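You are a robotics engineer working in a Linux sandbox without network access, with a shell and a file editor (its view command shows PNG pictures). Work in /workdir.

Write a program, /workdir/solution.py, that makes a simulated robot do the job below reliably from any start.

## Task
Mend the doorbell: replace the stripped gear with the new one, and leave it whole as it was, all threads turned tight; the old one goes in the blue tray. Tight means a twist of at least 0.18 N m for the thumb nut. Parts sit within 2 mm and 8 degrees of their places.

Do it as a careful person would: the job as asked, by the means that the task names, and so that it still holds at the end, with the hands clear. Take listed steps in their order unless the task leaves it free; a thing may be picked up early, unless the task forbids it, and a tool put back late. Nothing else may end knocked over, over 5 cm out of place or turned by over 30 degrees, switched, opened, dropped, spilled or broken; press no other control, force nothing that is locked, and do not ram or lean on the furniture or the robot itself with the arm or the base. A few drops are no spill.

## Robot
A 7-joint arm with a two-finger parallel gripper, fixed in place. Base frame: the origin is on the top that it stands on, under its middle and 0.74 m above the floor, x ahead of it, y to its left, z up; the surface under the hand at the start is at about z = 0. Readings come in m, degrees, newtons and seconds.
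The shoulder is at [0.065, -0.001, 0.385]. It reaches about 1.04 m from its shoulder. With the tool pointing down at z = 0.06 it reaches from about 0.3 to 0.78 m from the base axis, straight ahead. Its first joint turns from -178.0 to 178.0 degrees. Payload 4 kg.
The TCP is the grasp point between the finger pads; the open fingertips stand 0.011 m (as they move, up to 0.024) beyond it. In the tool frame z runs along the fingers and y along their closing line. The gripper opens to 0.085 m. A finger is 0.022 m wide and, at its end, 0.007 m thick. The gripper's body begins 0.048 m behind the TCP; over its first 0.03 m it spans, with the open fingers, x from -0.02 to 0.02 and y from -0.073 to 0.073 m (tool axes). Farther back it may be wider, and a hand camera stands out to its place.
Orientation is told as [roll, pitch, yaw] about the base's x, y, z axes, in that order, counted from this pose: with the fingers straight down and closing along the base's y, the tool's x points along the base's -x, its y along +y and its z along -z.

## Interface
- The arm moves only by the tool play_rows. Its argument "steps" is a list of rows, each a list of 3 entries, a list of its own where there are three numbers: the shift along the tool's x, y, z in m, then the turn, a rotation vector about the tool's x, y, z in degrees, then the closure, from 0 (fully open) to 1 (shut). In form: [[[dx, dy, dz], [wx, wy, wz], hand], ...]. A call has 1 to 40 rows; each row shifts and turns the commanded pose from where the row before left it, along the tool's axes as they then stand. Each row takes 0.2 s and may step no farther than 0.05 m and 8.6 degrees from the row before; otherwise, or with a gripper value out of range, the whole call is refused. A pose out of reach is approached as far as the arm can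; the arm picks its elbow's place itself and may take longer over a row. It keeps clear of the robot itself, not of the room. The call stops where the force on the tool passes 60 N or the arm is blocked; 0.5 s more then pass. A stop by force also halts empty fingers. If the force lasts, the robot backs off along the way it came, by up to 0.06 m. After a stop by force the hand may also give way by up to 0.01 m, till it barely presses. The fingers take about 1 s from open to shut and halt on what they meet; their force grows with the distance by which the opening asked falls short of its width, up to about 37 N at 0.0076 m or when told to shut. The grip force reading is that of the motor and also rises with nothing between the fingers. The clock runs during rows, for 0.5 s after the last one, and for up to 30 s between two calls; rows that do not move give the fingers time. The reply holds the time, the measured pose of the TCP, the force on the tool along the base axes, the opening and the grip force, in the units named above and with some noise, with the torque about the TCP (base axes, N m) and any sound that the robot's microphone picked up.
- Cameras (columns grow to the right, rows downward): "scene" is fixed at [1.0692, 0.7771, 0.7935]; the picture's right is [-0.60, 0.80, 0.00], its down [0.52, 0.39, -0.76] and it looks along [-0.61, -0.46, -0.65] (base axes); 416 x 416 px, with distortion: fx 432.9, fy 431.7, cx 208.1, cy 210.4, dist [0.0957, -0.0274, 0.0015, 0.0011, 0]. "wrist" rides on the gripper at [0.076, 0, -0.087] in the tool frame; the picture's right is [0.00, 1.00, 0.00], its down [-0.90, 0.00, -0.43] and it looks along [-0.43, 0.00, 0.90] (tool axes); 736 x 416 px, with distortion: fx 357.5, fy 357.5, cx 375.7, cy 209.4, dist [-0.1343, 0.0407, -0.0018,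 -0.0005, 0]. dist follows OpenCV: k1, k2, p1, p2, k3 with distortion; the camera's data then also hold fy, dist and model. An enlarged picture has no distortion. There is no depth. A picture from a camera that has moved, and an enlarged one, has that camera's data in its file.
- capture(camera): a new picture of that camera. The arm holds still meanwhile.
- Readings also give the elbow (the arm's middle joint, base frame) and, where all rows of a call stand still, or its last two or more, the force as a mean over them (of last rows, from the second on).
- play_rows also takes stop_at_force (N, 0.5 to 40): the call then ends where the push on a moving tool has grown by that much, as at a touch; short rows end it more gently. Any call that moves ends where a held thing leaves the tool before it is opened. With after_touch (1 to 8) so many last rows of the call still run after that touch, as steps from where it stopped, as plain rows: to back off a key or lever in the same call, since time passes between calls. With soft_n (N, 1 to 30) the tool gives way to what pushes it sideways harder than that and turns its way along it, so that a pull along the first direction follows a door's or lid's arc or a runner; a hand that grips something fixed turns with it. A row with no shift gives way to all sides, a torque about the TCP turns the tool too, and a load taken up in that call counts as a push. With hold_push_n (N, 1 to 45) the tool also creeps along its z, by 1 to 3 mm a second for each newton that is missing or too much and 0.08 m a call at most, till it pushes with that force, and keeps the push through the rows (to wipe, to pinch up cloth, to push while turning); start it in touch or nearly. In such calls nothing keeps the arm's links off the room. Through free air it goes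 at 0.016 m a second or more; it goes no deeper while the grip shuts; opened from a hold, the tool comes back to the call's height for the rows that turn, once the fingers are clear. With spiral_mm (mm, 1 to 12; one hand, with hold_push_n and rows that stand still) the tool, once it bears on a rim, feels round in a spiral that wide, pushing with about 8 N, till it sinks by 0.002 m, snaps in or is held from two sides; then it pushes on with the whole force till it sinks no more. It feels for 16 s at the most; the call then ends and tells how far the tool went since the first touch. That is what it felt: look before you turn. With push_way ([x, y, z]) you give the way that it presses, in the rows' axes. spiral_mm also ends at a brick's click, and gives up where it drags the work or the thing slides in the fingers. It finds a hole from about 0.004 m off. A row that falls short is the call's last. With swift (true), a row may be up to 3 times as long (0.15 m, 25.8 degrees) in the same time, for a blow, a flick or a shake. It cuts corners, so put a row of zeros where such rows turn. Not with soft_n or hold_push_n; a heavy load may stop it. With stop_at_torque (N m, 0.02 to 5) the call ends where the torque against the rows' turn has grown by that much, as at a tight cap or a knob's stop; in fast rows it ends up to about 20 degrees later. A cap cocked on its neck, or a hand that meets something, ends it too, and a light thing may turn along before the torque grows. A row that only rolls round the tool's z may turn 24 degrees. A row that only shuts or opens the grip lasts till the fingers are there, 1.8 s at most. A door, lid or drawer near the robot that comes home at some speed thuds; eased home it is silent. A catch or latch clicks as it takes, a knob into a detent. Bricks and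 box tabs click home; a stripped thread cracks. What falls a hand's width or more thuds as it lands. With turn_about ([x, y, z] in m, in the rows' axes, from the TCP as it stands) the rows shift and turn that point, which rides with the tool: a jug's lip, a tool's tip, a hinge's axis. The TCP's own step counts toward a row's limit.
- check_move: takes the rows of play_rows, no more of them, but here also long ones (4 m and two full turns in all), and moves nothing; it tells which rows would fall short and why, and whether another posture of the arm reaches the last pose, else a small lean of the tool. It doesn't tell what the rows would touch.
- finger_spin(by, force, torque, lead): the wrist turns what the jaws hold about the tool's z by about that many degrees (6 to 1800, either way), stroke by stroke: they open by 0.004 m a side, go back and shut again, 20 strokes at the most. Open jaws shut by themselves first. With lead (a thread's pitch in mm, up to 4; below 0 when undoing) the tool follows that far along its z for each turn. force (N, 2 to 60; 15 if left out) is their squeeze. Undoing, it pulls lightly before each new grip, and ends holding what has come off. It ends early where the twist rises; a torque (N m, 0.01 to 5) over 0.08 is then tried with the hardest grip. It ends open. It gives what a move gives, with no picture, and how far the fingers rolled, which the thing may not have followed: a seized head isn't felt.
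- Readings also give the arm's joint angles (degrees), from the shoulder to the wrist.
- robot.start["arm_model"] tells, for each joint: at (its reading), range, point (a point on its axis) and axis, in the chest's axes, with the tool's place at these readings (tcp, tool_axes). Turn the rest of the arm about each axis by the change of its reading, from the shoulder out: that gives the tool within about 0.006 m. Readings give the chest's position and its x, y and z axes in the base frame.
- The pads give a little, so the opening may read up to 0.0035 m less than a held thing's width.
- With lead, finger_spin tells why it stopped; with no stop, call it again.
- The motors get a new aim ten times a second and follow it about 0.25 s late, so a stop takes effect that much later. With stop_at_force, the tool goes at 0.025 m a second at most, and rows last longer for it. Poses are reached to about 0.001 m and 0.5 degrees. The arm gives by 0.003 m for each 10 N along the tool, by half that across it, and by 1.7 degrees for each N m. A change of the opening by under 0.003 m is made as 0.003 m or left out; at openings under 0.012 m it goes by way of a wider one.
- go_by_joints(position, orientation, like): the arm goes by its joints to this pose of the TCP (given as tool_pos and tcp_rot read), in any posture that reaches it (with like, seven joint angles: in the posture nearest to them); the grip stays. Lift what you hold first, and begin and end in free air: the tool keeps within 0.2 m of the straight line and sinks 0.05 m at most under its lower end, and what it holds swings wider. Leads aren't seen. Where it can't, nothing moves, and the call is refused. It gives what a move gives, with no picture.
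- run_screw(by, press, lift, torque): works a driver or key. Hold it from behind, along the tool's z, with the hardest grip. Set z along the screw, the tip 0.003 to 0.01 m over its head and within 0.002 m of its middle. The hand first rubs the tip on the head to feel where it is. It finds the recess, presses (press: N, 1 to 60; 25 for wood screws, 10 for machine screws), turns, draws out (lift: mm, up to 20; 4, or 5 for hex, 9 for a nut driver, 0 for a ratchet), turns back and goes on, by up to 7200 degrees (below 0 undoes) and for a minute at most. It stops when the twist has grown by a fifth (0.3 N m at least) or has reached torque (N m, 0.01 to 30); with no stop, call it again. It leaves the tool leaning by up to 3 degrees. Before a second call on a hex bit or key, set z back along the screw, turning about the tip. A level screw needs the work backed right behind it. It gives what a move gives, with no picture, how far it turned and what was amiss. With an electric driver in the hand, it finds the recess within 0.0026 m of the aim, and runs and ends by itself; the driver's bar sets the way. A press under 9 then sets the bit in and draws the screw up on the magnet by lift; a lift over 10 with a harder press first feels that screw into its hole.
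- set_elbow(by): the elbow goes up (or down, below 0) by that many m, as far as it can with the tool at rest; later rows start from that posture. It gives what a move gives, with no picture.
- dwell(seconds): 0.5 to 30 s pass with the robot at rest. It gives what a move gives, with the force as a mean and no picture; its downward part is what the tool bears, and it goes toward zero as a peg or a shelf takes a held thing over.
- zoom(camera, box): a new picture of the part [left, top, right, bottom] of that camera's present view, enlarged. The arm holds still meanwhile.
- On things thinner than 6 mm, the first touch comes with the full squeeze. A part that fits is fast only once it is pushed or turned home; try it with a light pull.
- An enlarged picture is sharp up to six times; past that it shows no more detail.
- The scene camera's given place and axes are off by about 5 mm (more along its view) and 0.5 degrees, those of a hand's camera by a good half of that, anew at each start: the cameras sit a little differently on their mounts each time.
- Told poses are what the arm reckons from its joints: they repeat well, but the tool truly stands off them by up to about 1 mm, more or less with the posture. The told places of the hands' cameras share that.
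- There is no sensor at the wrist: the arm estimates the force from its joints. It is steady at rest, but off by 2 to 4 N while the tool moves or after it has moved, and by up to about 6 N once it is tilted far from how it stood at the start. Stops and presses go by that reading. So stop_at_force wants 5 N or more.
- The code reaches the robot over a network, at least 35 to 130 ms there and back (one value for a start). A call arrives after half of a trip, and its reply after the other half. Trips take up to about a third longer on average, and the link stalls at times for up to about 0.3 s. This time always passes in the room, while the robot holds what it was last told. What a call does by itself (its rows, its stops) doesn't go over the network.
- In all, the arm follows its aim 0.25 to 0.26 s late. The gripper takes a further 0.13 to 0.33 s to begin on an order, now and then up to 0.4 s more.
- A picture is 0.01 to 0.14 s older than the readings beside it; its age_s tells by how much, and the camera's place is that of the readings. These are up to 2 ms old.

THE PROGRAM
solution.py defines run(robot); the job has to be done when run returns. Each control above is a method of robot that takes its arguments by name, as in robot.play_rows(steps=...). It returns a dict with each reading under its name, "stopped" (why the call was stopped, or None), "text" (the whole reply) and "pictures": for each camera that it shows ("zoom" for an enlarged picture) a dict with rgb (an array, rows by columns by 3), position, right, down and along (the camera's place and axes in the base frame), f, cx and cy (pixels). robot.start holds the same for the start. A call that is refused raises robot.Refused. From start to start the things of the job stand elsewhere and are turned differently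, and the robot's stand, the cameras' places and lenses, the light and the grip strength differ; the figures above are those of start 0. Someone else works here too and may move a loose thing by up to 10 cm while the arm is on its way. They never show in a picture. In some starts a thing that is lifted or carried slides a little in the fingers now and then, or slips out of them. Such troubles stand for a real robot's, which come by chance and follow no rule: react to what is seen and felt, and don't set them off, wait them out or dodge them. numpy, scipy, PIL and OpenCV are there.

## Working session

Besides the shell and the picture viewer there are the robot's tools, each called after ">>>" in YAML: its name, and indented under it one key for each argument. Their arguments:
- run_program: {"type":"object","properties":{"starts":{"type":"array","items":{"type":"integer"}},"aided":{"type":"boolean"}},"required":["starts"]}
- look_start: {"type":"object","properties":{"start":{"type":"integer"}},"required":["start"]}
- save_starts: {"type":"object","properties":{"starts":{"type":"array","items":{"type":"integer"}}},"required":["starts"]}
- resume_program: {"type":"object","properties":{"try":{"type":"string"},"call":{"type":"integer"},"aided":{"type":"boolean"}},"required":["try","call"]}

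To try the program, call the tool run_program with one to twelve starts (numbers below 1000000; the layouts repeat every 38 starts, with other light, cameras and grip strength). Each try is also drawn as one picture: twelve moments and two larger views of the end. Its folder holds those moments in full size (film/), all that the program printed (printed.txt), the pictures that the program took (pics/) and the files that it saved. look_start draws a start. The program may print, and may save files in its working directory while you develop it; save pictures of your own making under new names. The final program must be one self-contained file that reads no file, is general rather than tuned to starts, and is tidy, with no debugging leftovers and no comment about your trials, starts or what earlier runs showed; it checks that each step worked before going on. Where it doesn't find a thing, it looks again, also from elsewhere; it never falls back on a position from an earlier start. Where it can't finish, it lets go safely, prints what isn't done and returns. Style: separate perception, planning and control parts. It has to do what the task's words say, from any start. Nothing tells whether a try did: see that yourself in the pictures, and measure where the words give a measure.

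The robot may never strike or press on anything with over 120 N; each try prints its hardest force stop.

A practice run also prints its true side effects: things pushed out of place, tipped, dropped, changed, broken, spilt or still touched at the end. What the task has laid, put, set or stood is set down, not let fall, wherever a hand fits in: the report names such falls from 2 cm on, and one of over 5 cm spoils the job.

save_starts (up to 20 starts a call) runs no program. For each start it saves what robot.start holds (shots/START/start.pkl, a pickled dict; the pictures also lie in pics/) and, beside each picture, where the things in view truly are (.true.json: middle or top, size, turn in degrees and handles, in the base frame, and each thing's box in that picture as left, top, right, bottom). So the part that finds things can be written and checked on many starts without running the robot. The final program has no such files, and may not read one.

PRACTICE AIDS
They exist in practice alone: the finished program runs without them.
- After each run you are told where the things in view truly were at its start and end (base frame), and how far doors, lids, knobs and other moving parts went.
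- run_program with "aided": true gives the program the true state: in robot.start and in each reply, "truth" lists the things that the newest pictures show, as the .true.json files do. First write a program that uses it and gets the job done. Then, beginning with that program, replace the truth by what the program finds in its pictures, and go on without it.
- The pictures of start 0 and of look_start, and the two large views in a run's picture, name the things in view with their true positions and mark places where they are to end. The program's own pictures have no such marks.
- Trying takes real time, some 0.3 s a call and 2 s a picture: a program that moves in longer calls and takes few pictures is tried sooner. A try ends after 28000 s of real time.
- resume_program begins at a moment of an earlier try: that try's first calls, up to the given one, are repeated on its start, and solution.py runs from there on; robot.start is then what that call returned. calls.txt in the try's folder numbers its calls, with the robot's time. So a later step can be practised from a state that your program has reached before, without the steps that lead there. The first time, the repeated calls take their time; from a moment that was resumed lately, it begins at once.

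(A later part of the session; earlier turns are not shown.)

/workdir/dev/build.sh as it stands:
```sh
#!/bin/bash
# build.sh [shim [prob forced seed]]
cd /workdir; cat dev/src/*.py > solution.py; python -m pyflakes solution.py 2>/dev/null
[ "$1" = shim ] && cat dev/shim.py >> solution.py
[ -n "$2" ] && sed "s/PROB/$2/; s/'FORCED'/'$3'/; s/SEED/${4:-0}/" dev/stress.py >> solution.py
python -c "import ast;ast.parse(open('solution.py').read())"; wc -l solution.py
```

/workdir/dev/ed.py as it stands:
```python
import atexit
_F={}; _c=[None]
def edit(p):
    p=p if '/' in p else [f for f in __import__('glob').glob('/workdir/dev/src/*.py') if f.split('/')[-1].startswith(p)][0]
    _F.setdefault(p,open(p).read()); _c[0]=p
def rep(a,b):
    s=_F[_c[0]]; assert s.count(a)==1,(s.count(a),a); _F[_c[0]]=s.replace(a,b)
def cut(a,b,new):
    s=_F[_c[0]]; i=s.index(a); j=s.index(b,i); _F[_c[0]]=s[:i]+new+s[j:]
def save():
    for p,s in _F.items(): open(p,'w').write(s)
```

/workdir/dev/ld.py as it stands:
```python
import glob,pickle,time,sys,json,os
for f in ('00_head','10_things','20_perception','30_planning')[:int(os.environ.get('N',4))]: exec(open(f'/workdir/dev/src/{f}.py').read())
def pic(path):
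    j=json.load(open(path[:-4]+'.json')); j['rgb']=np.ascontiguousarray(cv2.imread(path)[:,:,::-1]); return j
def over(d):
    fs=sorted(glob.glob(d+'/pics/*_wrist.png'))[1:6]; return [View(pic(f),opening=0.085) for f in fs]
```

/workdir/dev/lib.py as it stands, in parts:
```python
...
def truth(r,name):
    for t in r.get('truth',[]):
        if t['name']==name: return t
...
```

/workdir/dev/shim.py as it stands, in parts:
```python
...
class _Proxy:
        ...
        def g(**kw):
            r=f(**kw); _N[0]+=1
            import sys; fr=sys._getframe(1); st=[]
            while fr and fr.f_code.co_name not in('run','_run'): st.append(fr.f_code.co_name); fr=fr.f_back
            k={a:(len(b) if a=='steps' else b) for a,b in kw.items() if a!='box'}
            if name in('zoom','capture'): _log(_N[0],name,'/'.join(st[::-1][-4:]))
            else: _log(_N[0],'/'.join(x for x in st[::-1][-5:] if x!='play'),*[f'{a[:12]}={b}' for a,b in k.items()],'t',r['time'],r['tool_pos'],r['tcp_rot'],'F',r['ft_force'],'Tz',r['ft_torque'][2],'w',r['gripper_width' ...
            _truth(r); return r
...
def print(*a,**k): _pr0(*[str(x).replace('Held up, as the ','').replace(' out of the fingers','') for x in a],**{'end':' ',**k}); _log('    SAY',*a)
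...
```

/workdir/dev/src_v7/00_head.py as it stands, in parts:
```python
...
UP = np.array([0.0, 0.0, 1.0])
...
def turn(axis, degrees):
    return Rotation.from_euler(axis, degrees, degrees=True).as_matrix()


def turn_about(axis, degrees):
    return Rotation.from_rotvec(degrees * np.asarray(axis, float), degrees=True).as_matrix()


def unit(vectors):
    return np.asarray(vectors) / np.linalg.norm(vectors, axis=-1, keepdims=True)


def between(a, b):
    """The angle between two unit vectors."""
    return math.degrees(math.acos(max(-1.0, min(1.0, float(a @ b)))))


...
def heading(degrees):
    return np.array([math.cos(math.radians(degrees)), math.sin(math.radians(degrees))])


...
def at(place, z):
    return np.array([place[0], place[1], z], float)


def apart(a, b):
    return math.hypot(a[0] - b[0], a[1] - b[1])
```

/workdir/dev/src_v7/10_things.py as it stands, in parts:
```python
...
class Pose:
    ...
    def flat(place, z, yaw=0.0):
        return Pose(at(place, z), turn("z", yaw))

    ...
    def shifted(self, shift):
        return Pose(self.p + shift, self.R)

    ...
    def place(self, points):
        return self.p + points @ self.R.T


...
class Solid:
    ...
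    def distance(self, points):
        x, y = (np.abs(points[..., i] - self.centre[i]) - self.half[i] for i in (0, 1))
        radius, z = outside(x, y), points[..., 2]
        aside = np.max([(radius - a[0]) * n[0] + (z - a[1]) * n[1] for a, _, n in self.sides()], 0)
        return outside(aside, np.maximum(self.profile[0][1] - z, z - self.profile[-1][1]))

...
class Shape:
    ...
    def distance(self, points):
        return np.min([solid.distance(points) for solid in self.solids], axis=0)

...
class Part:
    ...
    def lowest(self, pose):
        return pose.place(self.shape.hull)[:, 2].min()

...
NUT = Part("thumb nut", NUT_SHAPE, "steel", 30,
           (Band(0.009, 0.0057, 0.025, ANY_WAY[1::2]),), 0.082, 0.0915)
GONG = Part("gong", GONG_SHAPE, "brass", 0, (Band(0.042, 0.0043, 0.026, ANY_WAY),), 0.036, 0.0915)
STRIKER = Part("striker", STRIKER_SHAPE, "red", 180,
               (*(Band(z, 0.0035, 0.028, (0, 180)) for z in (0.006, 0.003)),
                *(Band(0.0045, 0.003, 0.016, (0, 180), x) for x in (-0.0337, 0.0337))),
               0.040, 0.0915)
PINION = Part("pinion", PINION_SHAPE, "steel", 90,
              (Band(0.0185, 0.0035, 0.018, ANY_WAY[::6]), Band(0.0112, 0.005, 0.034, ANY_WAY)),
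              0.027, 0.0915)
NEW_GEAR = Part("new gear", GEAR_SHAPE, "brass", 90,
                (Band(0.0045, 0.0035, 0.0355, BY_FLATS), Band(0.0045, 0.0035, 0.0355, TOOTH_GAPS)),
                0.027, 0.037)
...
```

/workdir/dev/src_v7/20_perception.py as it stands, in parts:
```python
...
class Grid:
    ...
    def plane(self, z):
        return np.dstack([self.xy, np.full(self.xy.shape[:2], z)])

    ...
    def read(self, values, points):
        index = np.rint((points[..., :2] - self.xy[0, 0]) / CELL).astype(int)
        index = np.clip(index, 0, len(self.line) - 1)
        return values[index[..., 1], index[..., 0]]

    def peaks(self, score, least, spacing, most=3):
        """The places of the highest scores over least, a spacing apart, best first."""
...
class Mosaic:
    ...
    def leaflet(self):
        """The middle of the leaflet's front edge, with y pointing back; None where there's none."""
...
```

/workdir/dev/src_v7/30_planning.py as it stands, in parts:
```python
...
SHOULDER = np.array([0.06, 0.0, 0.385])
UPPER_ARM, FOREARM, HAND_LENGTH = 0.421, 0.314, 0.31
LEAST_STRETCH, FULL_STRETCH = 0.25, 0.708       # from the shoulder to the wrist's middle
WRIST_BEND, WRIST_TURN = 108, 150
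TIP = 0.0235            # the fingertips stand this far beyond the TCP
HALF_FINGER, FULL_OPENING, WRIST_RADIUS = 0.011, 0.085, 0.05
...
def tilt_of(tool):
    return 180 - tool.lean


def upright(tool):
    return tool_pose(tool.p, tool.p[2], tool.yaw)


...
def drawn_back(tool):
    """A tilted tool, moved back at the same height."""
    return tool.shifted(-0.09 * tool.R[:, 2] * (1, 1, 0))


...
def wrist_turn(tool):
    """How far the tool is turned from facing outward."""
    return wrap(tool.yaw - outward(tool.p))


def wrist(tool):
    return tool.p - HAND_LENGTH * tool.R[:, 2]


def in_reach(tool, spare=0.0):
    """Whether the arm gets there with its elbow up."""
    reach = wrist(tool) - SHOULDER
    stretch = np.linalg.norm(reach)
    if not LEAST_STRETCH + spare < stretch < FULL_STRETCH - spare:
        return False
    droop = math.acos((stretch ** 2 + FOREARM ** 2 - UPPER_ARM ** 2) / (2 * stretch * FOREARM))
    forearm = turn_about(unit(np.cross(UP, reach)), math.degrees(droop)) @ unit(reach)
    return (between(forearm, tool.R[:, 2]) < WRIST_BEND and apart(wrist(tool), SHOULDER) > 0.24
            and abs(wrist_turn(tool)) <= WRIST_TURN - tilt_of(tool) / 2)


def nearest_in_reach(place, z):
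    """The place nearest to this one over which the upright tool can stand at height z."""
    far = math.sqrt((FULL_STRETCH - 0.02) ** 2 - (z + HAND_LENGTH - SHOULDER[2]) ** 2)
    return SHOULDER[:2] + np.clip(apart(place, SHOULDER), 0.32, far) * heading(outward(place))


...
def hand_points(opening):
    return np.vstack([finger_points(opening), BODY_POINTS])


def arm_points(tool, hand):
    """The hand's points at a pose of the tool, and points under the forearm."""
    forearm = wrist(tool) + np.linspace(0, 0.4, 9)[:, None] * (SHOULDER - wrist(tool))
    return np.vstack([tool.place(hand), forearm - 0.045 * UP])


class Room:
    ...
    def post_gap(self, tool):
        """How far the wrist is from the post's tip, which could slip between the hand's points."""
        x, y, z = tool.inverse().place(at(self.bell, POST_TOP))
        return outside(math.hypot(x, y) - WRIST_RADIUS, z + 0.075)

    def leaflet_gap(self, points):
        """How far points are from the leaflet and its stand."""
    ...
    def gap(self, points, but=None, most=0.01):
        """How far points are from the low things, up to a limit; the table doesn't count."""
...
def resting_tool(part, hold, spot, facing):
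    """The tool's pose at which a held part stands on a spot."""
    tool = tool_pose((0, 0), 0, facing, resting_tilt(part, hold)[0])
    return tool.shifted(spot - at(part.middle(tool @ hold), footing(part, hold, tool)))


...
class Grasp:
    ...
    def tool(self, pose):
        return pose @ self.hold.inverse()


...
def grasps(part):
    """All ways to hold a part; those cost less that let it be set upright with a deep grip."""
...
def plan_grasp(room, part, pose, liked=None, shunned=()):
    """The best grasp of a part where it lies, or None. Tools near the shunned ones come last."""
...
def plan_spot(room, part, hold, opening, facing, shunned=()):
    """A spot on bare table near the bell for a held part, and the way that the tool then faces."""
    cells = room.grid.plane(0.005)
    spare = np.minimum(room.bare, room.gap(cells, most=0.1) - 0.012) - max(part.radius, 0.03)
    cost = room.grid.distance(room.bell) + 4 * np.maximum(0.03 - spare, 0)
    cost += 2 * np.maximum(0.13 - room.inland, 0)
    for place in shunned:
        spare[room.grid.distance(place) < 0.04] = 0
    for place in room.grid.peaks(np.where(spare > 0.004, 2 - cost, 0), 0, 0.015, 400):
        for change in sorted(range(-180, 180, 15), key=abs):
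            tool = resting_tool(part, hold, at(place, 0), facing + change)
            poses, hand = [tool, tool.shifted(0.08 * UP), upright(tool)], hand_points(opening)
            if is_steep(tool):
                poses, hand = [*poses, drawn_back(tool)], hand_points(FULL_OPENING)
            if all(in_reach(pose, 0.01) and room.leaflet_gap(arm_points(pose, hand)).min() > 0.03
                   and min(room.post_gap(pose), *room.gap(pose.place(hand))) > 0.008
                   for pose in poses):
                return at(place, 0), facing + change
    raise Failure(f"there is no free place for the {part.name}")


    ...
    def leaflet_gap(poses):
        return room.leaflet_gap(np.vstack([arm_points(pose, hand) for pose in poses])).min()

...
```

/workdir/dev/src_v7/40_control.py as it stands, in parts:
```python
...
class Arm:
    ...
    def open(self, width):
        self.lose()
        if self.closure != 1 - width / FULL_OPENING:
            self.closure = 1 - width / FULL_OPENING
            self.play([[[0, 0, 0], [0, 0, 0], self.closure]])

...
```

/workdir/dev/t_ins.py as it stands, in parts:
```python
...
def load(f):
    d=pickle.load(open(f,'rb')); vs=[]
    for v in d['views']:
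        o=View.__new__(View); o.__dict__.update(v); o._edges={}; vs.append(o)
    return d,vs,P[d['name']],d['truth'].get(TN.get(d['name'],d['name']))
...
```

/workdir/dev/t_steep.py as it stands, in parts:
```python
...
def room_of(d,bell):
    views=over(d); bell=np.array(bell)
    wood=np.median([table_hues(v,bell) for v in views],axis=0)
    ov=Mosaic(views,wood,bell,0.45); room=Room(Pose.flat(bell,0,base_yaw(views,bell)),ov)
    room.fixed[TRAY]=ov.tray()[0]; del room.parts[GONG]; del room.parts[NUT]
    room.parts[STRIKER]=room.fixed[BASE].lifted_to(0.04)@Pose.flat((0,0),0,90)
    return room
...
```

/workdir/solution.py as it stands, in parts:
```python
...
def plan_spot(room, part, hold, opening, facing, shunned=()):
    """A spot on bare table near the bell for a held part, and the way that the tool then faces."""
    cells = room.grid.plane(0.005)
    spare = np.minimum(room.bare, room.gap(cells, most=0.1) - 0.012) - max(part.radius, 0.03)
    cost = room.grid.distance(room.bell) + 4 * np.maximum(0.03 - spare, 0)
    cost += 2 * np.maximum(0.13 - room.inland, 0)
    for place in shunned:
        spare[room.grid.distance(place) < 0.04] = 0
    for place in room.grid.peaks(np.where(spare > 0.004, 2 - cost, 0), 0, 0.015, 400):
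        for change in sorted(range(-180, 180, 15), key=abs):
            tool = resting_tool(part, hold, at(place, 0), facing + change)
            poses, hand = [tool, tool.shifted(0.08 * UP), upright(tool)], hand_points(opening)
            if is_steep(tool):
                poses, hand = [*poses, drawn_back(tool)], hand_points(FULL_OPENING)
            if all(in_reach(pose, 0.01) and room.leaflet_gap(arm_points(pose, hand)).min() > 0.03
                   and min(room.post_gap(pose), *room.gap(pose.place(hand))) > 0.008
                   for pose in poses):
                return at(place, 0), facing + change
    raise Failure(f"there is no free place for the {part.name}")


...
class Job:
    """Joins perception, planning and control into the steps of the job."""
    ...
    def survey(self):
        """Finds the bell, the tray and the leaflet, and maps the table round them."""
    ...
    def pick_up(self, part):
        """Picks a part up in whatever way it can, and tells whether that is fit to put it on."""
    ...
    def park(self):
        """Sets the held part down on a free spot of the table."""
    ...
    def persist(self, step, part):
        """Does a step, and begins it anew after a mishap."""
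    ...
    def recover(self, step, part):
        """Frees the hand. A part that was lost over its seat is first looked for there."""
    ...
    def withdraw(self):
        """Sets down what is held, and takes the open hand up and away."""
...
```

View /workdir/dev/a.png

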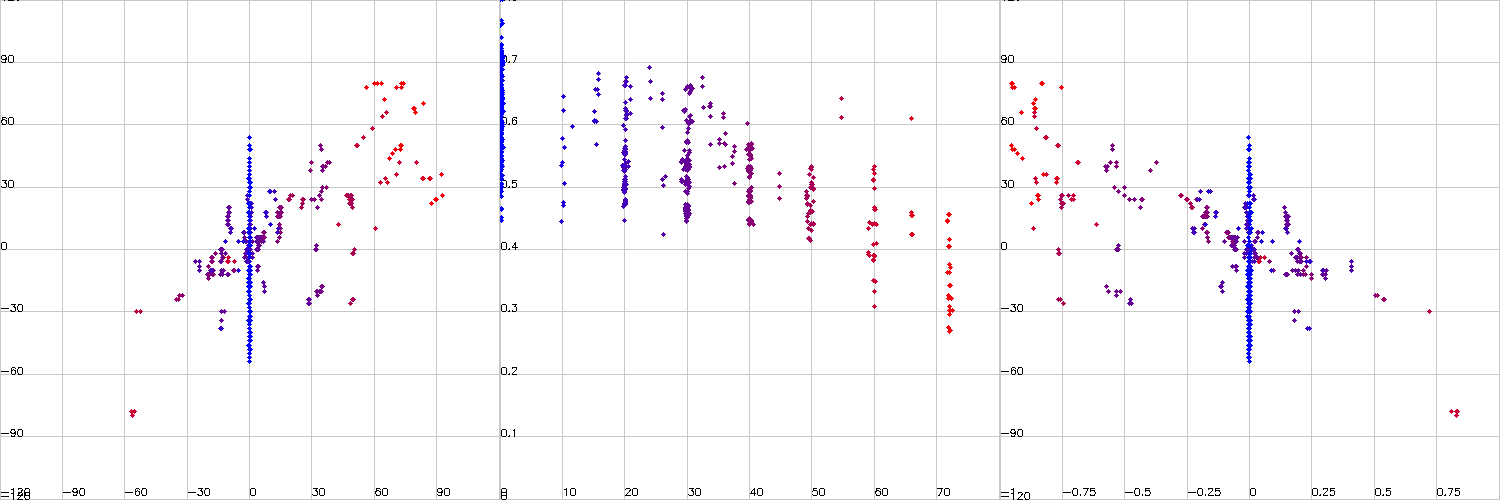

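```bash
cd /workdir && python - <<'E'
exec(open('/workdir/dev/ed.py').read())
edit('30')
cut('def in_reach(tool','def nearest_in_reach','''def forearm(tool):
    """The way from the elbow to the wrist when the elbow is up."""
    reach = wrist(tool) - SHOULDER
    stretch = np.linalg.norm(reach)
    cos = (stretch ** 2 + FOREARM ** 2 - UPPER_ARM ** 2) / (2 * stretch * FOREARM)
    droop = math.degrees(math.acos(np.clip(cos, -1, 1)))
    return turn_about(unit(np.cross(UP, reach)), droop) @ unit(reach)


def swung_elbow(tool):
    """The elbow's place when it has swung out to the side from which a tilted tool points."""
    reach = wrist(tool) - SHOULDER
    swing = ELBOW_SWING * tool.R[:, 2] @ unit(np.cross(UP, reach))
    return wrist(tool) - FOREARM * turn_about(unit(reach), swing) @ forearm(tool)


def in_reach(tool, spare=0.0):
    """Whether the arm gets there with its elbow up."""
    return (LEAST_STRETCH + spare < np.linalg.norm(wrist(tool) - SHOULDER) < FULL_STRETCH - spare
            and apart(wrist(tool), SHOULDER) > 0.24
            and abs(wrist_turn(tool)) <= WRIST_TURN - tilt_of(tool) / 2
            and between(forearm(tool), tool.R[:, 2]) < WRIST_BEND)


''')
rep('''WRIST_BEND, WRIST_TURN = 108, 150
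''','''WRIST_BEND, WRIST_TURN, ELBOW_SWING = 108, 150, 100
''')
rep('''    """The hand's points at a pose of the tool, and points under the forearm."""
    forearm = wrist(tool) + np.linspace(0, 0.4, 9)[:, None] * (SHOULDER - wrist(tool))
    return np.vstack([tool.place(hand), forearm - 0.045 * UP])
''','''    """The hand's points at a pose of the tool, and points under where the forearm may lie."""
    ends = (0.6 * wrist(tool) + 0.4 * SHOULDER, swung_elbow(tool))
    lines = np.vstack([np.linspace(wrist(tool), end, 12) for end in ends])
    return np.vstack([tool.place(hand), lines - 0.045 * UP])
''')
save()
E
sed -n 50,85p dev/src/30_planning.py
cat > /tmp/t.py <<'E'
__name__='x'
exec(open('/workdir/dev/t_steep.py').read())
room=room_of('runs/050_start233',(0.636,-0.198)); print(room.leaflet.p,room.leaflet.yaw)
t=Pose(np.array([0.5956,-0.0389,0.048]),Rotation.from_euler('xyz',[0.2,60,-106],degrees=True).as_matrix()@np.diag([-1.,1,-1]))
print(swung_elbow(t), np.round(room.leaflet_gap(arm_points(t,hand_points(0.03))[-24:]),3))
E
python /tmp/t.py
```

```text
def wrist_turn(tool):
    """How far the tool is turned from facing outward."""
    return wrap(tool.yaw - outward(tool.p))


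def wrist(tool):
    return tool.p - HAND_LENGTH * tool.R[:, 2]


def forearm(tool):
    """The way from the elbow to the wrist when the elbow is up."""
    reach = wrist(tool) - SHOULDER
    stretch = np.linalg.norm(reach)
    cos = (stretch ** 2 + FOREARM ** 2 - UPPER_ARM ** 2) / (2 * stretch * FOREARM)
    droop = math.degrees(math.acos(np.clip(cos, -1, 1)))
    return turn_about(unit(np.cross(UP, reach)), droop) @ unit(reach)


def swung_elbow(tool):
    """The elbow's place when it has swung out to the side from which a tilted tool points."""
    reach = wrist(tool) - SHOULDER
    swing = ELBOW_SWING * tool.R[:, 2] @ unit(np.cross(UP, reach))
    return wrist(tool) - FOREARM * turn_about(unit(reach), swing) @ forearm(tool)


def in_reach(tool, spare=0.0):
    """Whether the arm gets there with its elbow up."""
    return (LEAST_STRETCH + spare < np.linalg.norm(wrist(tool) - SHOULDER) < FULL_STRETCH - spare
            and apart(wrist(tool), SHOULDER) > 0.24
            and abs(wrist_turn(tool)) <= WRIST_TURN - tilt_of(tool) / 2
            and between(forearm(tool), tool.R[:, 2]) < WRIST_BEND)


def nearest_in_reach(place, z):
[ 0.534 -0.405  0.   ] 119.99999999999999
[ 0.23168491 -0.37450488  0.29833177] [0.109 0.104 0.099 0.094 0.089 0.084 0.078 0.075 0.075 0.08  0.089 0.1
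 0.109 0.09  0.07  0.051 0.031 0.012 0.    0.    0.    0.    0.025 0.052]
```

```bash
cd /workdir && nproc && cat > dev/t_swing.py <<'E'
__name__='x'
exec(open('/workdir/dev/t_steep.py').read())
new=arm_points
def old(tool,hand):
    f=wrist(tool)+np.linspace(0,0.4,9)[:,None]*(SHOULDER-wrist(tool)); return np.vstack([tool.place(hand),f-0.045*UP])
for d in sys.argv[1:]:
    F,L=pickle.load(open(d+'/truth.pkl','rb')); bell=F['brass gong']['centre'][:2]
    room=room_of(d,bell); out=[]
    hold=[g for g in grasps(GONG) if g.width==0.005][0].hold
    for arm_points in (old,new):
        t0=time.process_time()
        try: s,f=plan_spot(room,GONG,hold,0.005,0); r=f'{np.round(s[:2],2)} {f}'
        except Failure: r='NONE'
        r+=f' {time.process_time()-t0:.0f}s'
        rng=np.random.default_rng(1); n=[]
        for part,R in ((NEW_GEAR,np.eye(3)),(PINION,turn('x',180)),(NUT,turn('x',180)),(STRIKER,turn('x',180))):
            ok=0
            for i in range(12):
                p=np.array(bell)+rng.uniform(0.11,0.22)*heading(rng.uniform(0,360)); P=Pose(at(p,0),turn('z',rng.uniform(0,360))@R); P=P.shifted(-part.lowest(P)*UP)
                ok+=plan_grasp(room,part,P) is not None
            n.append(ok)
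        out.append(f'{r} {n}')
    print(d[-7:],' | '.join(out),flush=True)
E
ls -d runs/050_start* runs/049_start* | OMP_NUM_THREADS=1 xargs -P 4 -n 4 timeout 560 python dev/t_swing.py
```

```text
2
tart222 [ 0.64 -0.36] -105 0s [10, 11, 9, 11] | [ 0.64 -0.36] -105 0s [10, 11, 9, 11]
tart230 [0.46 0.27] -30 3s [11, 11, 12, 10] | [0.46 0.27] -30 3s [11, 11, 12, 10]
tart226 [ 0.74 -0.27] -90 0s [9, 12, 9, 9] | [ 0.74 -0.27] -90 0s [9, 12, 9, 9]
tart234 NONE 6s [9, 12, 9, 8] | NONE 6s [9, 12, 9, 8]
tart227 [ 0.44 -0.16] -75 0s [11, 12, 11, 12] | [ 0.44 -0.16] -75 0s [11, 12, 11, 12]
tart235 [ 0.71 -0.3 ] -90 0s [11, 12, 11, 12] | [ 0.71 -0.3 ] -90 0s [11, 12, 11, 12]
tart231 NONE 6s [10, 12, 10, 11] | NONE 6s [10, 12, 10, 11]
tart223 [0.7  0.15] 75 2s [9, 11, 9, 7] | [0.7  0.15] 75 2s [9, 11, 9, 7]
tart236 [ 0.74 -0.26] -90 0s [11, 12, 11, 12] | [ 0.74 -0.26] -90 0s [11, 12, 11, 12]
tart224 [ 0.7  -0.23] -90 0s [11, 12, 11, 12] | [ 0.7  -0.23] -90 0s [11, 12, 11, 12]
tart228 NONE 6s [11, 10, 10, 8] | NONE 5s [11, 10, 10, 8]
tart232 NONE 5s [9, 12, 9, 10] | NONE 6s [9, 12, 9, 10]
tart237 [ 0.7  -0.15] -90 0s [9, 12, 9, 11] | [ 0.7  -0.15] -90 0s [9, 12, 9, 11]
tart225 NONE 6s [11, 11, 12, 9] | NONE 7s [11, 11, 12, 9]
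tart229 NONE 7s [11, 12, 12, 10] | NONE 7s [11, 12, 12, 10]
tart233 [ 0.34 -0.14] -105 4s [10, 12, 10, 10] | [ 0.34 -0.14] -105 3s [10, 12, 10, 10]
```

```bash
cd /workdir && cat > /tmp/t.py <<'E'
__name__='x'
exec(open('/workdir/dev/t_steep.py').read())
ims=[]
for d in sys.argv[1:]:
    F,L=pickle.load(open(d+'/truth.pkl','rb')); bell=F['brass gong']['centre'][:2]
    room=room_of(d,bell)
    hold=[g for g in grasps(GONG) if g.width==0.005][0].hold
    cells=room.grid.plane(0.005)
    spare=np.minimum(room.bare,room.gap(cells,most=0.1)-0.012)-GONG.radius
    cost=room.grid.distance(room.bell)+4*np.maximum(0.03-spare,0)+2*np.maximum(0.13-room.inland,0)
    pl=list(room.grid.peaks(np.where(spare>0.004,2-cost,0),0,0.015,4000))
    why=collections.Counter(); hand=hand_points(0.085); ok=[]
    im=np.dstack([spare>0.004,room.uncluttered>0,room.bare>0]).astype(np.uint8)*255
    for i,place in enumerate(pl):
        for f in range(0,360,15):
            tool=resting_tool(GONG,hold,at(place,0),f)
            poses=[tool,tool.shifted(0.08*UP),upright(tool),drawn_back(tool)]
            r=None
            for k,p in enumerate(poses):
                if not in_reach(p,0.01): r=('reach',k)
                elif room.leaflet_gap(arm_points(p,hand)).min()<=0.03: r=('leaf',k)
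                elif min(room.post_gap(p),*room.gap(p.place(hand)))<=0.008: r=('gap',k)
                if r: break
            why[r]+=1
            if not r: ok.append((i,np.round(place,2).tolist(),f))
    print(d[-3:],len(pl),dict(why),ok[:3],tilt_of(tool))
    im[room.grid.distance((0.06,0))<0.01]=(0,0,255)
    ims.append(im[::-1])
cv2.imwrite('dev/a.png',np.vstack([np.hstack(ims[:3]),np.hstack(ims[3:])]))
E
OMP_NUM_THREADS=1 python /tmp/t.py runs/050_start{234,231,232} runs/049_start{228,225,229}
```

```text
234 331 {('leaf', 0): 1068, ('reach', 0): 6145, ('gap', 0): 505, ('reach', 2): 218, ('gap', 3): 4, ('gap', 2): 4} [] 72.0
231 283 {('leaf', 0): 1127, ('reach', 0): 4985, ('gap', 0): 378, ('reach', 2): 284, ('reach', 3): 5, ('gap', 3): 9, ('gap', 2): 4} [] 72.0
232 275 {('leaf', 0): 1187, ('reach', 0): 4794, ('gap', 0): 382, ('reach', 2): 212, ('reach', 3): 8, ('gap', 2): 6, ('gap', 3): 9, ('leaf', 2): 2} [] 72.0
228 289 {('gap', 0): 341, ('leaf', 0): 781, ('reach', 0): 5769, ('reach', 2): 28, ('gap', 2): 8, ('gap', 3): 9} [] 72.0
225 301 {('gap', 0): 425, ('reach', 2): 327, ('leaf', 0): 1105, ('reach', 0): 5354, ('reach', 3): 3, ('gap', 3): 6, ('gap', 2): 4} [] 72.0
229 316 {('gap', 0): 579, ('leaf', 0): 1216, ('reach', 0): 5497, ('reach', 2): 269, ('gap', 3): 11, ('reach', 3): 6, ('gap', 2): 6} [] 72.0
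```

View /workdir/dev/a.png

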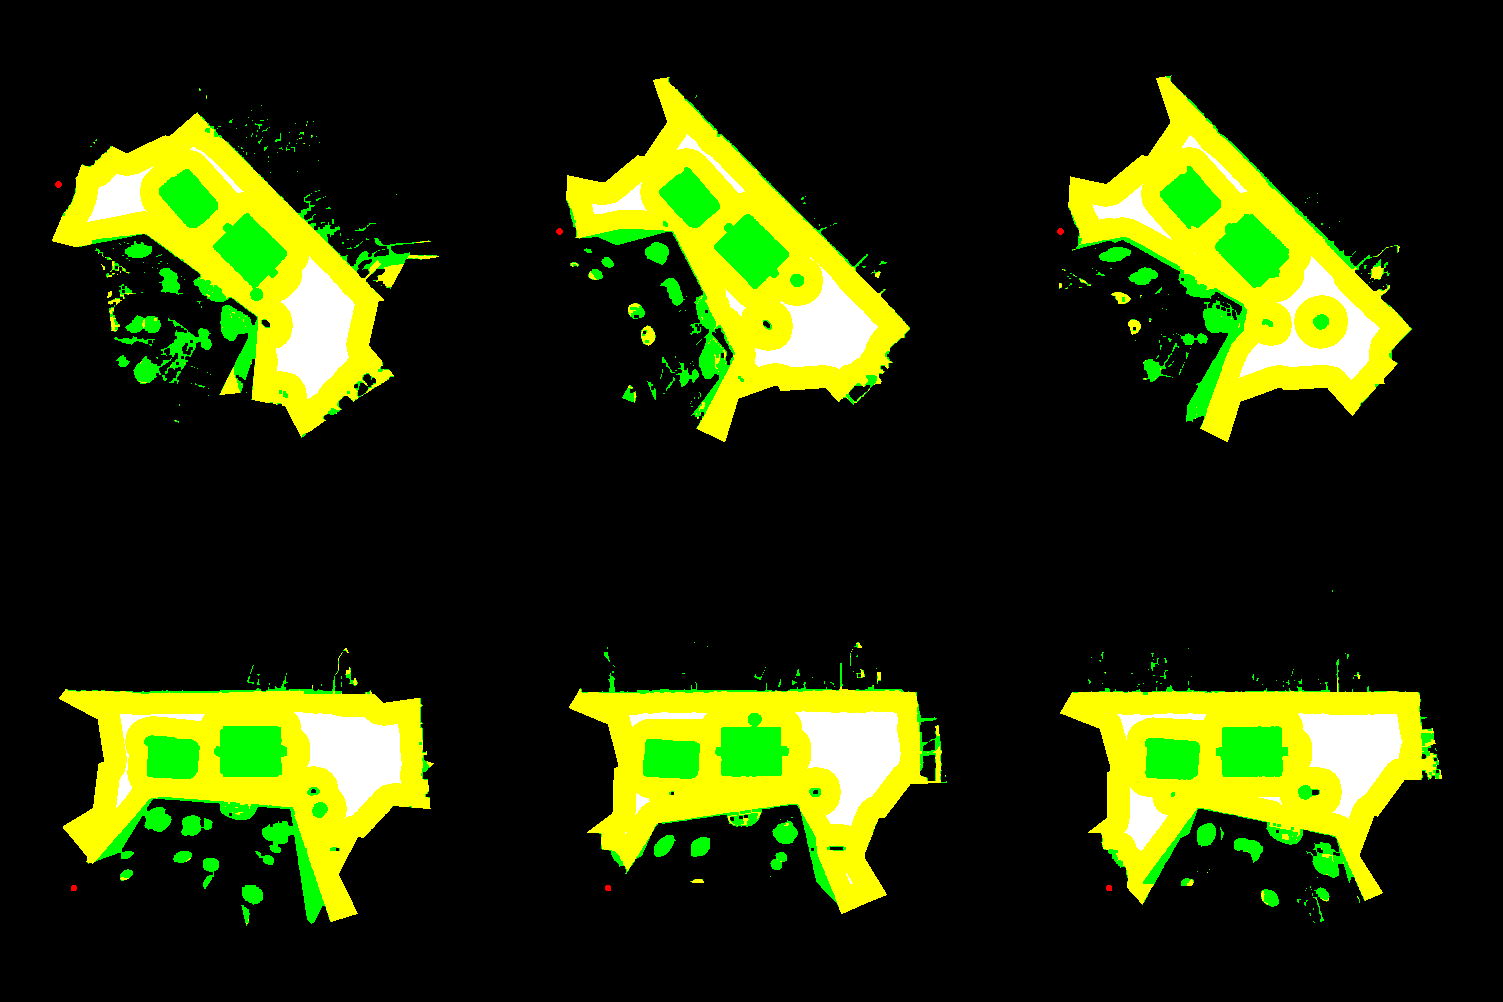

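```bash
cd /workdir && python - <<'E'
exec(open('/workdir/dev/ed.py').read())
edit('30')
rep('''                poses, hand = [*poses, drawn_back(tool)], hand_points(FULL_OPENING)
''','''                poses[-1], hand = drawn_back(tool), hand_points(FULL_OPENING)
''')
save()
E
cat > /tmp/t.py <<'E'
__name__='x'
exec(open('/workdir/dev/t_steep.py').read())
for d in sys.argv[1:]:
    F,L=pickle.load(open(d+'/truth.pkl','rb')); bell=F['brass gong']['centre'][:2]
    room=room_of(d,bell)
    hold=[g for g in grasps(GONG) if g.width==0.005][0].hold
    t0=time.process_time()
    try: s,f=plan_spot(room,GONG,hold,0.005,0)
    except Failure: print(d[-3:],'NONE'); continue
    out=[]
    for k in (0,-0.04,0.04):
        P=Pose.flat(s[:2]+k*heading(f),0); g=plan_grasp(room,GONG,P); out.append(g and (round(tilt_of(g.tool(P))),g.plain))
    print(d[-3:],np.round(s[:2],2),f,round(apart(s,SHOULDER),2),'inland',np.round(room.grid.read(room.inland,s),2),out,round(time.process_time()-t0),flush=True)
E
ls -d runs/050_start* runs/049_start* runs/048_start21[5-9] runs/047_start2* | OMP_NUM_THREADS=1 xargs -P 2 -n 8 timeout 560 python /tmp/t.py; grep -n "lean 1[6-8][0-9] w 0.005" -A32 runs/04[345]*/log.txt | grep "TRUE brass\|set_down/feel" | cut -c1-170 | head -30
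```

```text
215 [0.59 0.25] -30 0.59 inland 0.14 [(0, np.True_), (0, np.True_), (0, np.True_)] 0
207 [0.38 0.51] 0 0.6 inland 0.08 [(0, np.True_), (0, np.True_), (0, np.True_)] 4
216 [ 0.72 -0.33] -30 0.74 inland 0.2 [(10, np.False_), (0, np.True_), (20, np.False_)] 0
208 [ 0.64 -0.27] -105 0.64 inland 0.18 [(0, np.True_), (0, np.True_), (0, np.True_)] 0
217 [ 0.63 -0.29] -105 0.64 inland 0.2 [(0, np.True_), (0, np.True_), (0, np.True_)] 0
209 [ 0.82 -0.28] -30 0.81 inland 0.14 [(20, np.False_), (20, np.False_), (30, np.False_)] 1
218 [ 0.63 -0.29] -105 0.64 inland 0.13 [(0, np.True_), (0, np.True_), (0, np.True_)] 0
210 [ 0.31 -0.65] -120 0.69 inland 0.13 [(0, np.True_), (0, np.True_), (10, np.False_)] 0
219 [ 0.73 -0.22] -90 0.7 inland 0.16 [(0, np.True_), (0, np.True_), (10, np.False_)] 0
222 [ 0.64 -0.36] -105 0.68 inland 0.19 [(0, np.True_), (0, np.True_), (0, np.True_)] 0
211 [ 0.69 -0.07] -75 0.63 inland 0.13 [(0, np.True_), (0, np.True_), (0, np.True_)] 0
223 [0.74 0.33] 75 0.76 inland 0.18 [(10, np.False_), (10, np.False_), (20, np.False_)] 0
212 [ 0.82 -0.2 ] -60 0.79 inland 0.13 [(20, np.False_), (10, np.False_), (20, np.False_)] 0
224 [ 0.7  -0.23] -90 0.68 inland 0.15 [(0, np.True_), (0, np.True_), (0, np.True_)] 0
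213 [ 0.83 -0.26] -75 0.81 inland 0.13 [(20, np.False_), (20, np.False_), (30, np.False_)] 0
214 [ 0.55 -0.26] -105 0.55 inland 0.1 [(0, np.True_), (0, np.True_), (0, np.True_)] 0
225 [0.72 0.43] 15 0.79 inland 0.16 [(20, np.False_), (10, np.False_), (30, np.False_)] 1
226 [ 0.74 -0.27] -90 0.73 inland 0.16 [(10, np.False_), (10, np.False_), (10, np.False_)] 0
233 [ 0.81 -0.35] -30 0.83 inland 0.16 [(30, np.False_), (20, np.False_), (40, np.False_)] 1
227 [ 0.81 -0.24] -15 0.79 inland 0.13 [(20, np.False_), (10, np.False_), (20, np.False_)] 0
234 [ 0.83 -0.33] -75 0.84 inland 0.13 [(30, np.False_), (20, np.False_), (30, np.False_)] 1
235 [ 0.71 -0.3 ] -90 0.72 inland 0.2 [(10, np.False_), (0, np.True_), (10, np.False_)] 0
228 [0.94 0.39] 0 0.96 inland 0.17 [(60, np.False_), (50, np.False_), None] 3
236 [ 0.74 -0.26] -90 0.73 inland 0.16 [(10, np.False_), (10, np.False_), (10, np.False_)] 0
229 [0.72 0.43] 15 0.79 inland 0.16 [(20, np.False_), (10, np.False_), (30, np.False_)] 1
237 [ 0.7  -0.15] -90 0.66 inland 0.15 [(0, np.True_), (0, np.True_), (0, np.True_)] 0
230 [0.79 0.46] 30 0.86 inland 0.13 [(30, np.False_), (20, np.False_), (40, np.False_)] 0
231 [ 0.84 -0.23] -75 0.81 inland 0.15 [(20, np.False_), (20, np.False_), (30, np.False_)] 0
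232 [ 0.76 -0.34] -90 0.78 inland 0.13 [(20, np.False_), (10, np.False_), (20, np.False_)] 1
runs/043_start174/log.txt-66-        TRUE brass gong (0.677, -0.176, 0.023) -108.0 179 0.0
runs/043_start174/log.txt-70-        TRUE brass gong (0.679, -0.176, 0.071) -108.0 177 0.045
runs/043_start174/log.txt-73-        TRUE brass gong (0.678, -0.175, 0.023) -108.0 178 -0.002
runs/043_start174/log.txt-75-        TRUE brass gong (0.678, -0.175, 0.023) -108.0 179 -0.001
runs/043_start174/log.txt-77-        TRUE brass gong (0.678, -0.175, 0.023) -108.0 180 0.0
runs/044_start166/log.txt-55-        TRUE brass gong (0.762, -0.106, 0.023) 109.0 180 0.0
runs/044_start166/log.txt-59-        TRUE brass gong (0.759, -0.105, 0.069) 110.0 174 0.039
runs/044_start166/log.txt-61-        TRUE brass gong (0.684, -0.224, 0.109) 79.0 57 0.044
runs/044_start166/log.txt-66-        TRUE brass gong (0.683, -0.222, 0.109) 79.0 57 0.044
runs/044_start166/log.txt-67-45 pick_up/park/set_down/feel steps=15 stop_at_forc=6 t 307.7 [0.7277, -0.1809, 0.0408] [1.5, 72.4, 100.7] F [0.2, 0.6, 0.3] Tz 0.02 w 0.0041
runs/044_start166/log.txt-68-        TRUE brass gong (0.684, -0.218, 0.055) 77.0 53 -0.011
runs/044_start166/log.txt-70-        TRUE brass gong (0.669, -0.206, 0.053) 94.0 42 0.0
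runs/044_start166/log.txt-72-        TRUE brass gong (0.66, -0.169, 0.045) 105.0 30 -0.007
runs/044_start166/log.txt-74-        TRUE brass gong (0.659, -0.161, 0.023) 105.0 0 0.0
runs/045_start174/log.txt-65-        TRUE brass gong (0.677, -0.175, 0.023) -109.0 179 -0.001
runs/045_start174/log.txt-69-        TRUE brass gong (0.678, -0.175, 0.073) -109.0 177 0.047
runs/045_start174/log.txt-71-        TRUE brass gong (0.773, -0.097, 0.108) -28.0 61 0.036
runs/045_start174/log.txt-73-        TRUE brass gong (0.773, -0.097, 0.107) -28.0 61 0.035
runs/045_start174/log.txt-77-        TRUE brass gong (0.775, -0.098, 0.108) -28.0 61 0.035
runs/045_start174/log.txt-78-55 pick_up/park/set_down/feel steps=16 stop_at_forc=6 t 822.5 [0.7182, -0.0852, 0.0484] [-0.7, 72.3, 109.6] F [-5.2, 0.4, -4.1] Tz 0.71 w 0.0
runs/045_start174/log.txt-79-        TRUE brass gong (0.776, -0.099, 0.057) -28.0 61 -0.015
runs/045_start174/log.txt-81-        TRUE brass gong (0.789, -0.073, 0.055) -63.0 48 -0.002
runs/045_start174/log.txt-83-        TRUE brass gong (0.792, -0.023, 0.023) -99.0 0 0.0
```

```bash
cd /workdir && python - <<'E'
exec(open('/workdir/dev/ed.py').read())
edit('30')
rep('''    cost += 2 * np.maximum(0.13 - room.inland, 0)
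''','''    cost += 2 * np.maximum(0.13 - room.inland, 0)
    cost += 4 * np.maximum(room.grid.distance(SHOULDER) - 0.73, 0)
''')
save()
E
ls -d runs/050_start* runs/049_start* | OMP_NUM_THREADS=1 xargs -P 2 -n 8 timeout 560 python /tmp/t.py
cat > dev/x10.py <<'E'

_g0=grasps; _F=[0]
def grasps(part):
    gs=_g0(part)
    return [g for g in gs if abs(tilt_of(g.hold)-_F[0])<3] if part is GONG and _F[0] else gs
def _run(robot):
    job=Job(robot); job.survey()
    job.persist(job.lay_aside,NUT); job.persist(job.lay_aside,GONG)
    for T in (20,30,40):
        _F[0]=T
        try:
            job.pick_up(GONG); _F[0]=0; job.park(); print(T,'ok',GONG in job.room.parts)
        except Failure as f:
            _F[0]=0; print(T,'FAIL',f); job.recover(job.fetch,GONG)
    job.persist(job.put_on,GONG); job.withdraw()
E
dev/build.sh shim; cat dev/x10.py >> solution.py
```

```text
222 [ 0.64 -0.36] -105 0.68 inland 0.19 [(0, np.True_), (0, np.True_), (0, np.True_)] 0
230 [0.43 0.25] -45 0.45 inland 0.1 [(0, np.True_), (0, np.True_), (0, np.True_)] 0
223 [0.72 0.32] 75 0.73 inland 0.15 [(10, np.False_), (0, np.True_), (10, np.False_)] 0
231 [ 0.76 -0.32] -60 0.76 inland 0.16 [(10, np.False_), (10, np.False_), (20, np.False_)] 1
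224 [ 0.7  -0.23] -90 0.68 inland 0.15 [(0, np.True_), (0, np.True_), (0, np.True_)] 0
232 [ 0.38 -0.02] -90 0.32 inland 0.07 [(0, np.True_), (0, np.True_), (0, np.True_)] 2
225 [0.73 0.43] 15 0.8 inland 0.17 [(20, np.False_), (10, np.False_), (30, np.False_)] 2
233 [ 0.34 -0.14] -105 0.32 inland 0.09 [(0, np.True_), (0, np.True_), (0, np.True_)] 1
226 [ 0.74 -0.27] -90 0.73 inland 0.16 [(10, np.False_), (10, np.False_), (10, np.False_)] 0
227 [ 0.44 -0.16] -75 0.41 inland 0.11 [(0, np.True_), (0, np.True_), (0, np.True_)] 0
234 [ 0.83 -0.32] -75 0.84 inland 0.13 [(30, np.False_), (20, np.False_), (30, np.False_)] 3
228 [0.42 0.51] 30 0.63 inland 0.08 [(0, np.True_), (0, np.True_), (0, np.True_)] 0
235 [ 0.71 -0.3 ] -90 0.72 inland 0.2 [(10, np.False_), (0, np.True_), (10, np.False_)] 0
236 [ 0.74 -0.26] -90 0.73 inland 0.16 [(10, np.False_), (10, np.False_), (10, np.False_)] 0
229 [0.72 0.36] 0 0.75 inland 0.2 [(10, np.False_), (10, np.False_), (20, np.False_)] 1
237 [ 0.7  -0.15] -90 0.66 inland 0.15 [(0, np.True_), (0, np.True_), (0, np.True_)] 0
1946 solution.py
```

>>> run_program:
  starts: [225,231,234,237]
  aided: true

```text
start 225: the program ran to its end; ended at 286 s after 153 calls; force stops 0; side effects: none; picture: runs/052_start225/film.png
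truly, at the start (base frame, m): new gear middle [0.5, 0.506, 0.004], turned 47.0 degrees; brass gong middle [0.49, 0.41, 0.059], turned -180.0 degrees; thumb nut middle [0.49, 0.41, 0.094], turned -180.0 degrees; scrap top [0.26, 0.39, 0.004], turned 176.0 degrees; leaflet middle [0.432, 0.13, 0.133], turned -172.0 degrees
truly, at the end (base frame, m): new gear middle [0.5, 0.506, 0.004], turned 47.0 degrees; brass gong middle [0.49, 0.41, 0.059], turned 180.0 degrees; thumb nut middle [0.645, 0.354, 0.012], turned -87.0 degrees; scrap top [0.26, 0.39, 0.004], turned 176.0 degrees; leaflet middle [0.432, 0.13, 0.133], turned -172.0 degrees; blue tray middle [0.26, 0.39, 0.013], turned 176.0 degrees
20 ok True 30 ok True 40 ok True

start 231: the program ran to its end; ended at 271 s after 153 calls; force stops 0; side effects: none; picture: runs/052_start231/film.png
truly, at the start (base frame, m): new gear middle [0.772, -0.144, 0.004], turned -71.0 degrees; brass gong middle [0.636, -0.057, 0.059], turned 135.0 degrees; thumb nut middle [0.636, -0.057, 0.094], turned 135.0 degrees; scrap top [0.46, 0.092, 0.004], turned 131.0 degrees; blue tray middle [0.46, 0.092, 0.013], turned 131.0 degrees
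truly, at the end (base frame, m): new gear middle [0.772, -0.144, 0.004], turned -71.0 degrees; brass gong middle [0.637, -0.057, 0.059], turned 135.0 degrees; thumb nut middle [0.715, -0.21, 0.012], turned -135.0 degrees; scrap top [0.46, 0.092, 0.004], turned 131.0 degrees; leaflet middle [0.413, -0.23, 0.133], turned 118.0 degrees; blue tray middle [0.46, 0.092, 0.013], turned 131.0 degrees
20 ok True 30 ok True 40 ok True

start 234: the program ran to its end; ended at 267 s after 152 calls; force stops 0; side effects: none; picture: runs/052_start234/film.png
truly, at the start (base frame, m): new gear middle [0.655, -0.329, 0.004], turned 97.0 degrees; brass gong middle [0.636, -0.198, 0.059], turned 135.0 degrees; thumb nut middle [0.636, -0.198, 0.094], turned 135.0 degrees; scrap top [0.46, -0.049, 0.004], turned 131.0 degrees; blue tray middle [0.46, -0.049, 0.013], turned 131.0 degrees; maple block middle [0.298, 0.218, 0.01], turned -135.0 degrees; walnut strip middle [0.194, 0.103, 0.01], turned -134.0 degrees
truly, at the end (base frame, m): new gear middle [0.655, -0.329, 0.004], turned 97.0 degrees; brass gong middle [0.637, -0.198, 0.059], turned 134.0 degrees; thumb nut middle [0.598, -0.022, 0.012], turned -142.0 degrees; scrap top [0.46, -0.049, 0.004], turned 131.0 degrees; leaflet middle [0.436, -0.349, 0.133], turned 143.0 degrees; blue tray middle [0.46, -0.049, 0.013], turned 131.0 degrees
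20 ok True 30 ok True 40 ok True

start 237: the program ran to its end; ended at 253 s after 150 calls; force stops 0; side effects: none; picture: runs/052_start237/film.png
truly, at the start (base frame, m): new gear middle [0.546, -0.175, 0.004], turned -46.0 degrees; brass gong middle [0.53, -0.021, 0.059], turned 135.0 degrees; thumb nut middle [0.53, -0.021, 0.094], turned 135.0 degrees; scrap top [0.354, 0.127, 0.004], turned 131.0 degrees; leaflet middle [0.336, -0.222, 0.133], turned 143.0 degrees; blue tray middle [0.354, 0.127, 0.013], turned 131.0 degrees
truly, at the end (base frame, m): new gear middle [0.546, -0.175, 0.004], turned -46.0 degrees; brass gong middle [0.531, -0.021, 0.059], turned 135.0 degrees; thumb nut middle [0.684, -0.115, 0.012], turned -137.0 degrees; scrap top [0.354, 0.127, 0.004], turned 131.0 degrees; leaflet middle [0.336, -0.222, 0.133], turned 143.0 degrees; blue tray middle [0.354, 0.127, 0.013], turned 131.0 degrees
20 ok True 30 ok True 40 ok True
```

```bash
cd /workdir; cat dev/stress.py; dev/build.sh shim 0.15 "" 7
```

```text
# ---- stress: injected drops (development only)
_ST={'rng':None,'done':set()}; _P=float('PROB'); _FORCED=float('FORCED')
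_mv0=Arm.move; _fl0=Arm.feel
def _rng(arm):
    if _ST['rng'] is None: _ST['rng']=np.random.default_rng(int(arm.robot.start['pictures']['scene']['f']*1000)+SEED)
    return _ST['rng']
def _key(arm):
    import sys; fr=sys._getframe(2); st=[]
    while fr: st.append(fr.f_code.co_name); fr=fr.f_back
    step=[x for x in st if x in('lay_aside','scrap','put_on','screw_on')]
    return st,(arm.held,step[0] if step else None)
def _drop(arm,how):
    _pr0(f'[{how} {arm.held.name.split()[-1]}]',end=''); _log('    INJECT',how,arm.held.name)
    arm.robot.play_rows(steps=[[[0,0,0],[0,0,0],1-(arm.width+0.02)/0.085]])
    arm.reply=arm.robot.play_rows(steps=[[[0,0,0],[0,0,0],1.0]]); arm.held_width=1; arm.check_load()
def _move(arm,*goals):
    st,key=_key(arm)
    if arm.held and st[0]=='travel' and key[1] and key not in _ST['done']:
        _ST['done'].add(key); r=_rng(arm)
        if r.random()<_P:
            poses=[arm.aim]
            for g in goals: poses+=path(poses[-1],g,0.02,8)
            k=r.integers(1,len(poses)); _mv0(arm,*poses[1:k+1]); forced=r.random()<_FORCED
            if forced:
                a=arm.aim; T=tool_pose(a.p,a.p[2]+0.01,a.yaw,r.uniform(35,55))
                if in_reach(T) and arm.held is not GONG: _mv0(arm,T)
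            _drop(arm,'F' if forced else 'N')
    return _mv0(arm,*goals)
def _feel(arm,way,goal,force,beyond=0.0):
    st,key=_key(arm); key+=('feel',)
    if arm.held and st[0] in('pick','slide_on') and abs(goal.p[2]-arm.aim.p[2])>0.02 and key not in _ST['done']:
        _ST['done'].add(key); r=_rng(arm)
        if r.random()<_P/3:
            _fl0(arm,way,arm.aim.shifted(r.uniform(0.2,0.9)*(goal.p-arm.aim.p)),force); _drop(arm,'L')
    return _fl0(arm,way,goal,force,beyond)
Arm.move=_move; Arm.feel=_feel
1983 solution.py
```

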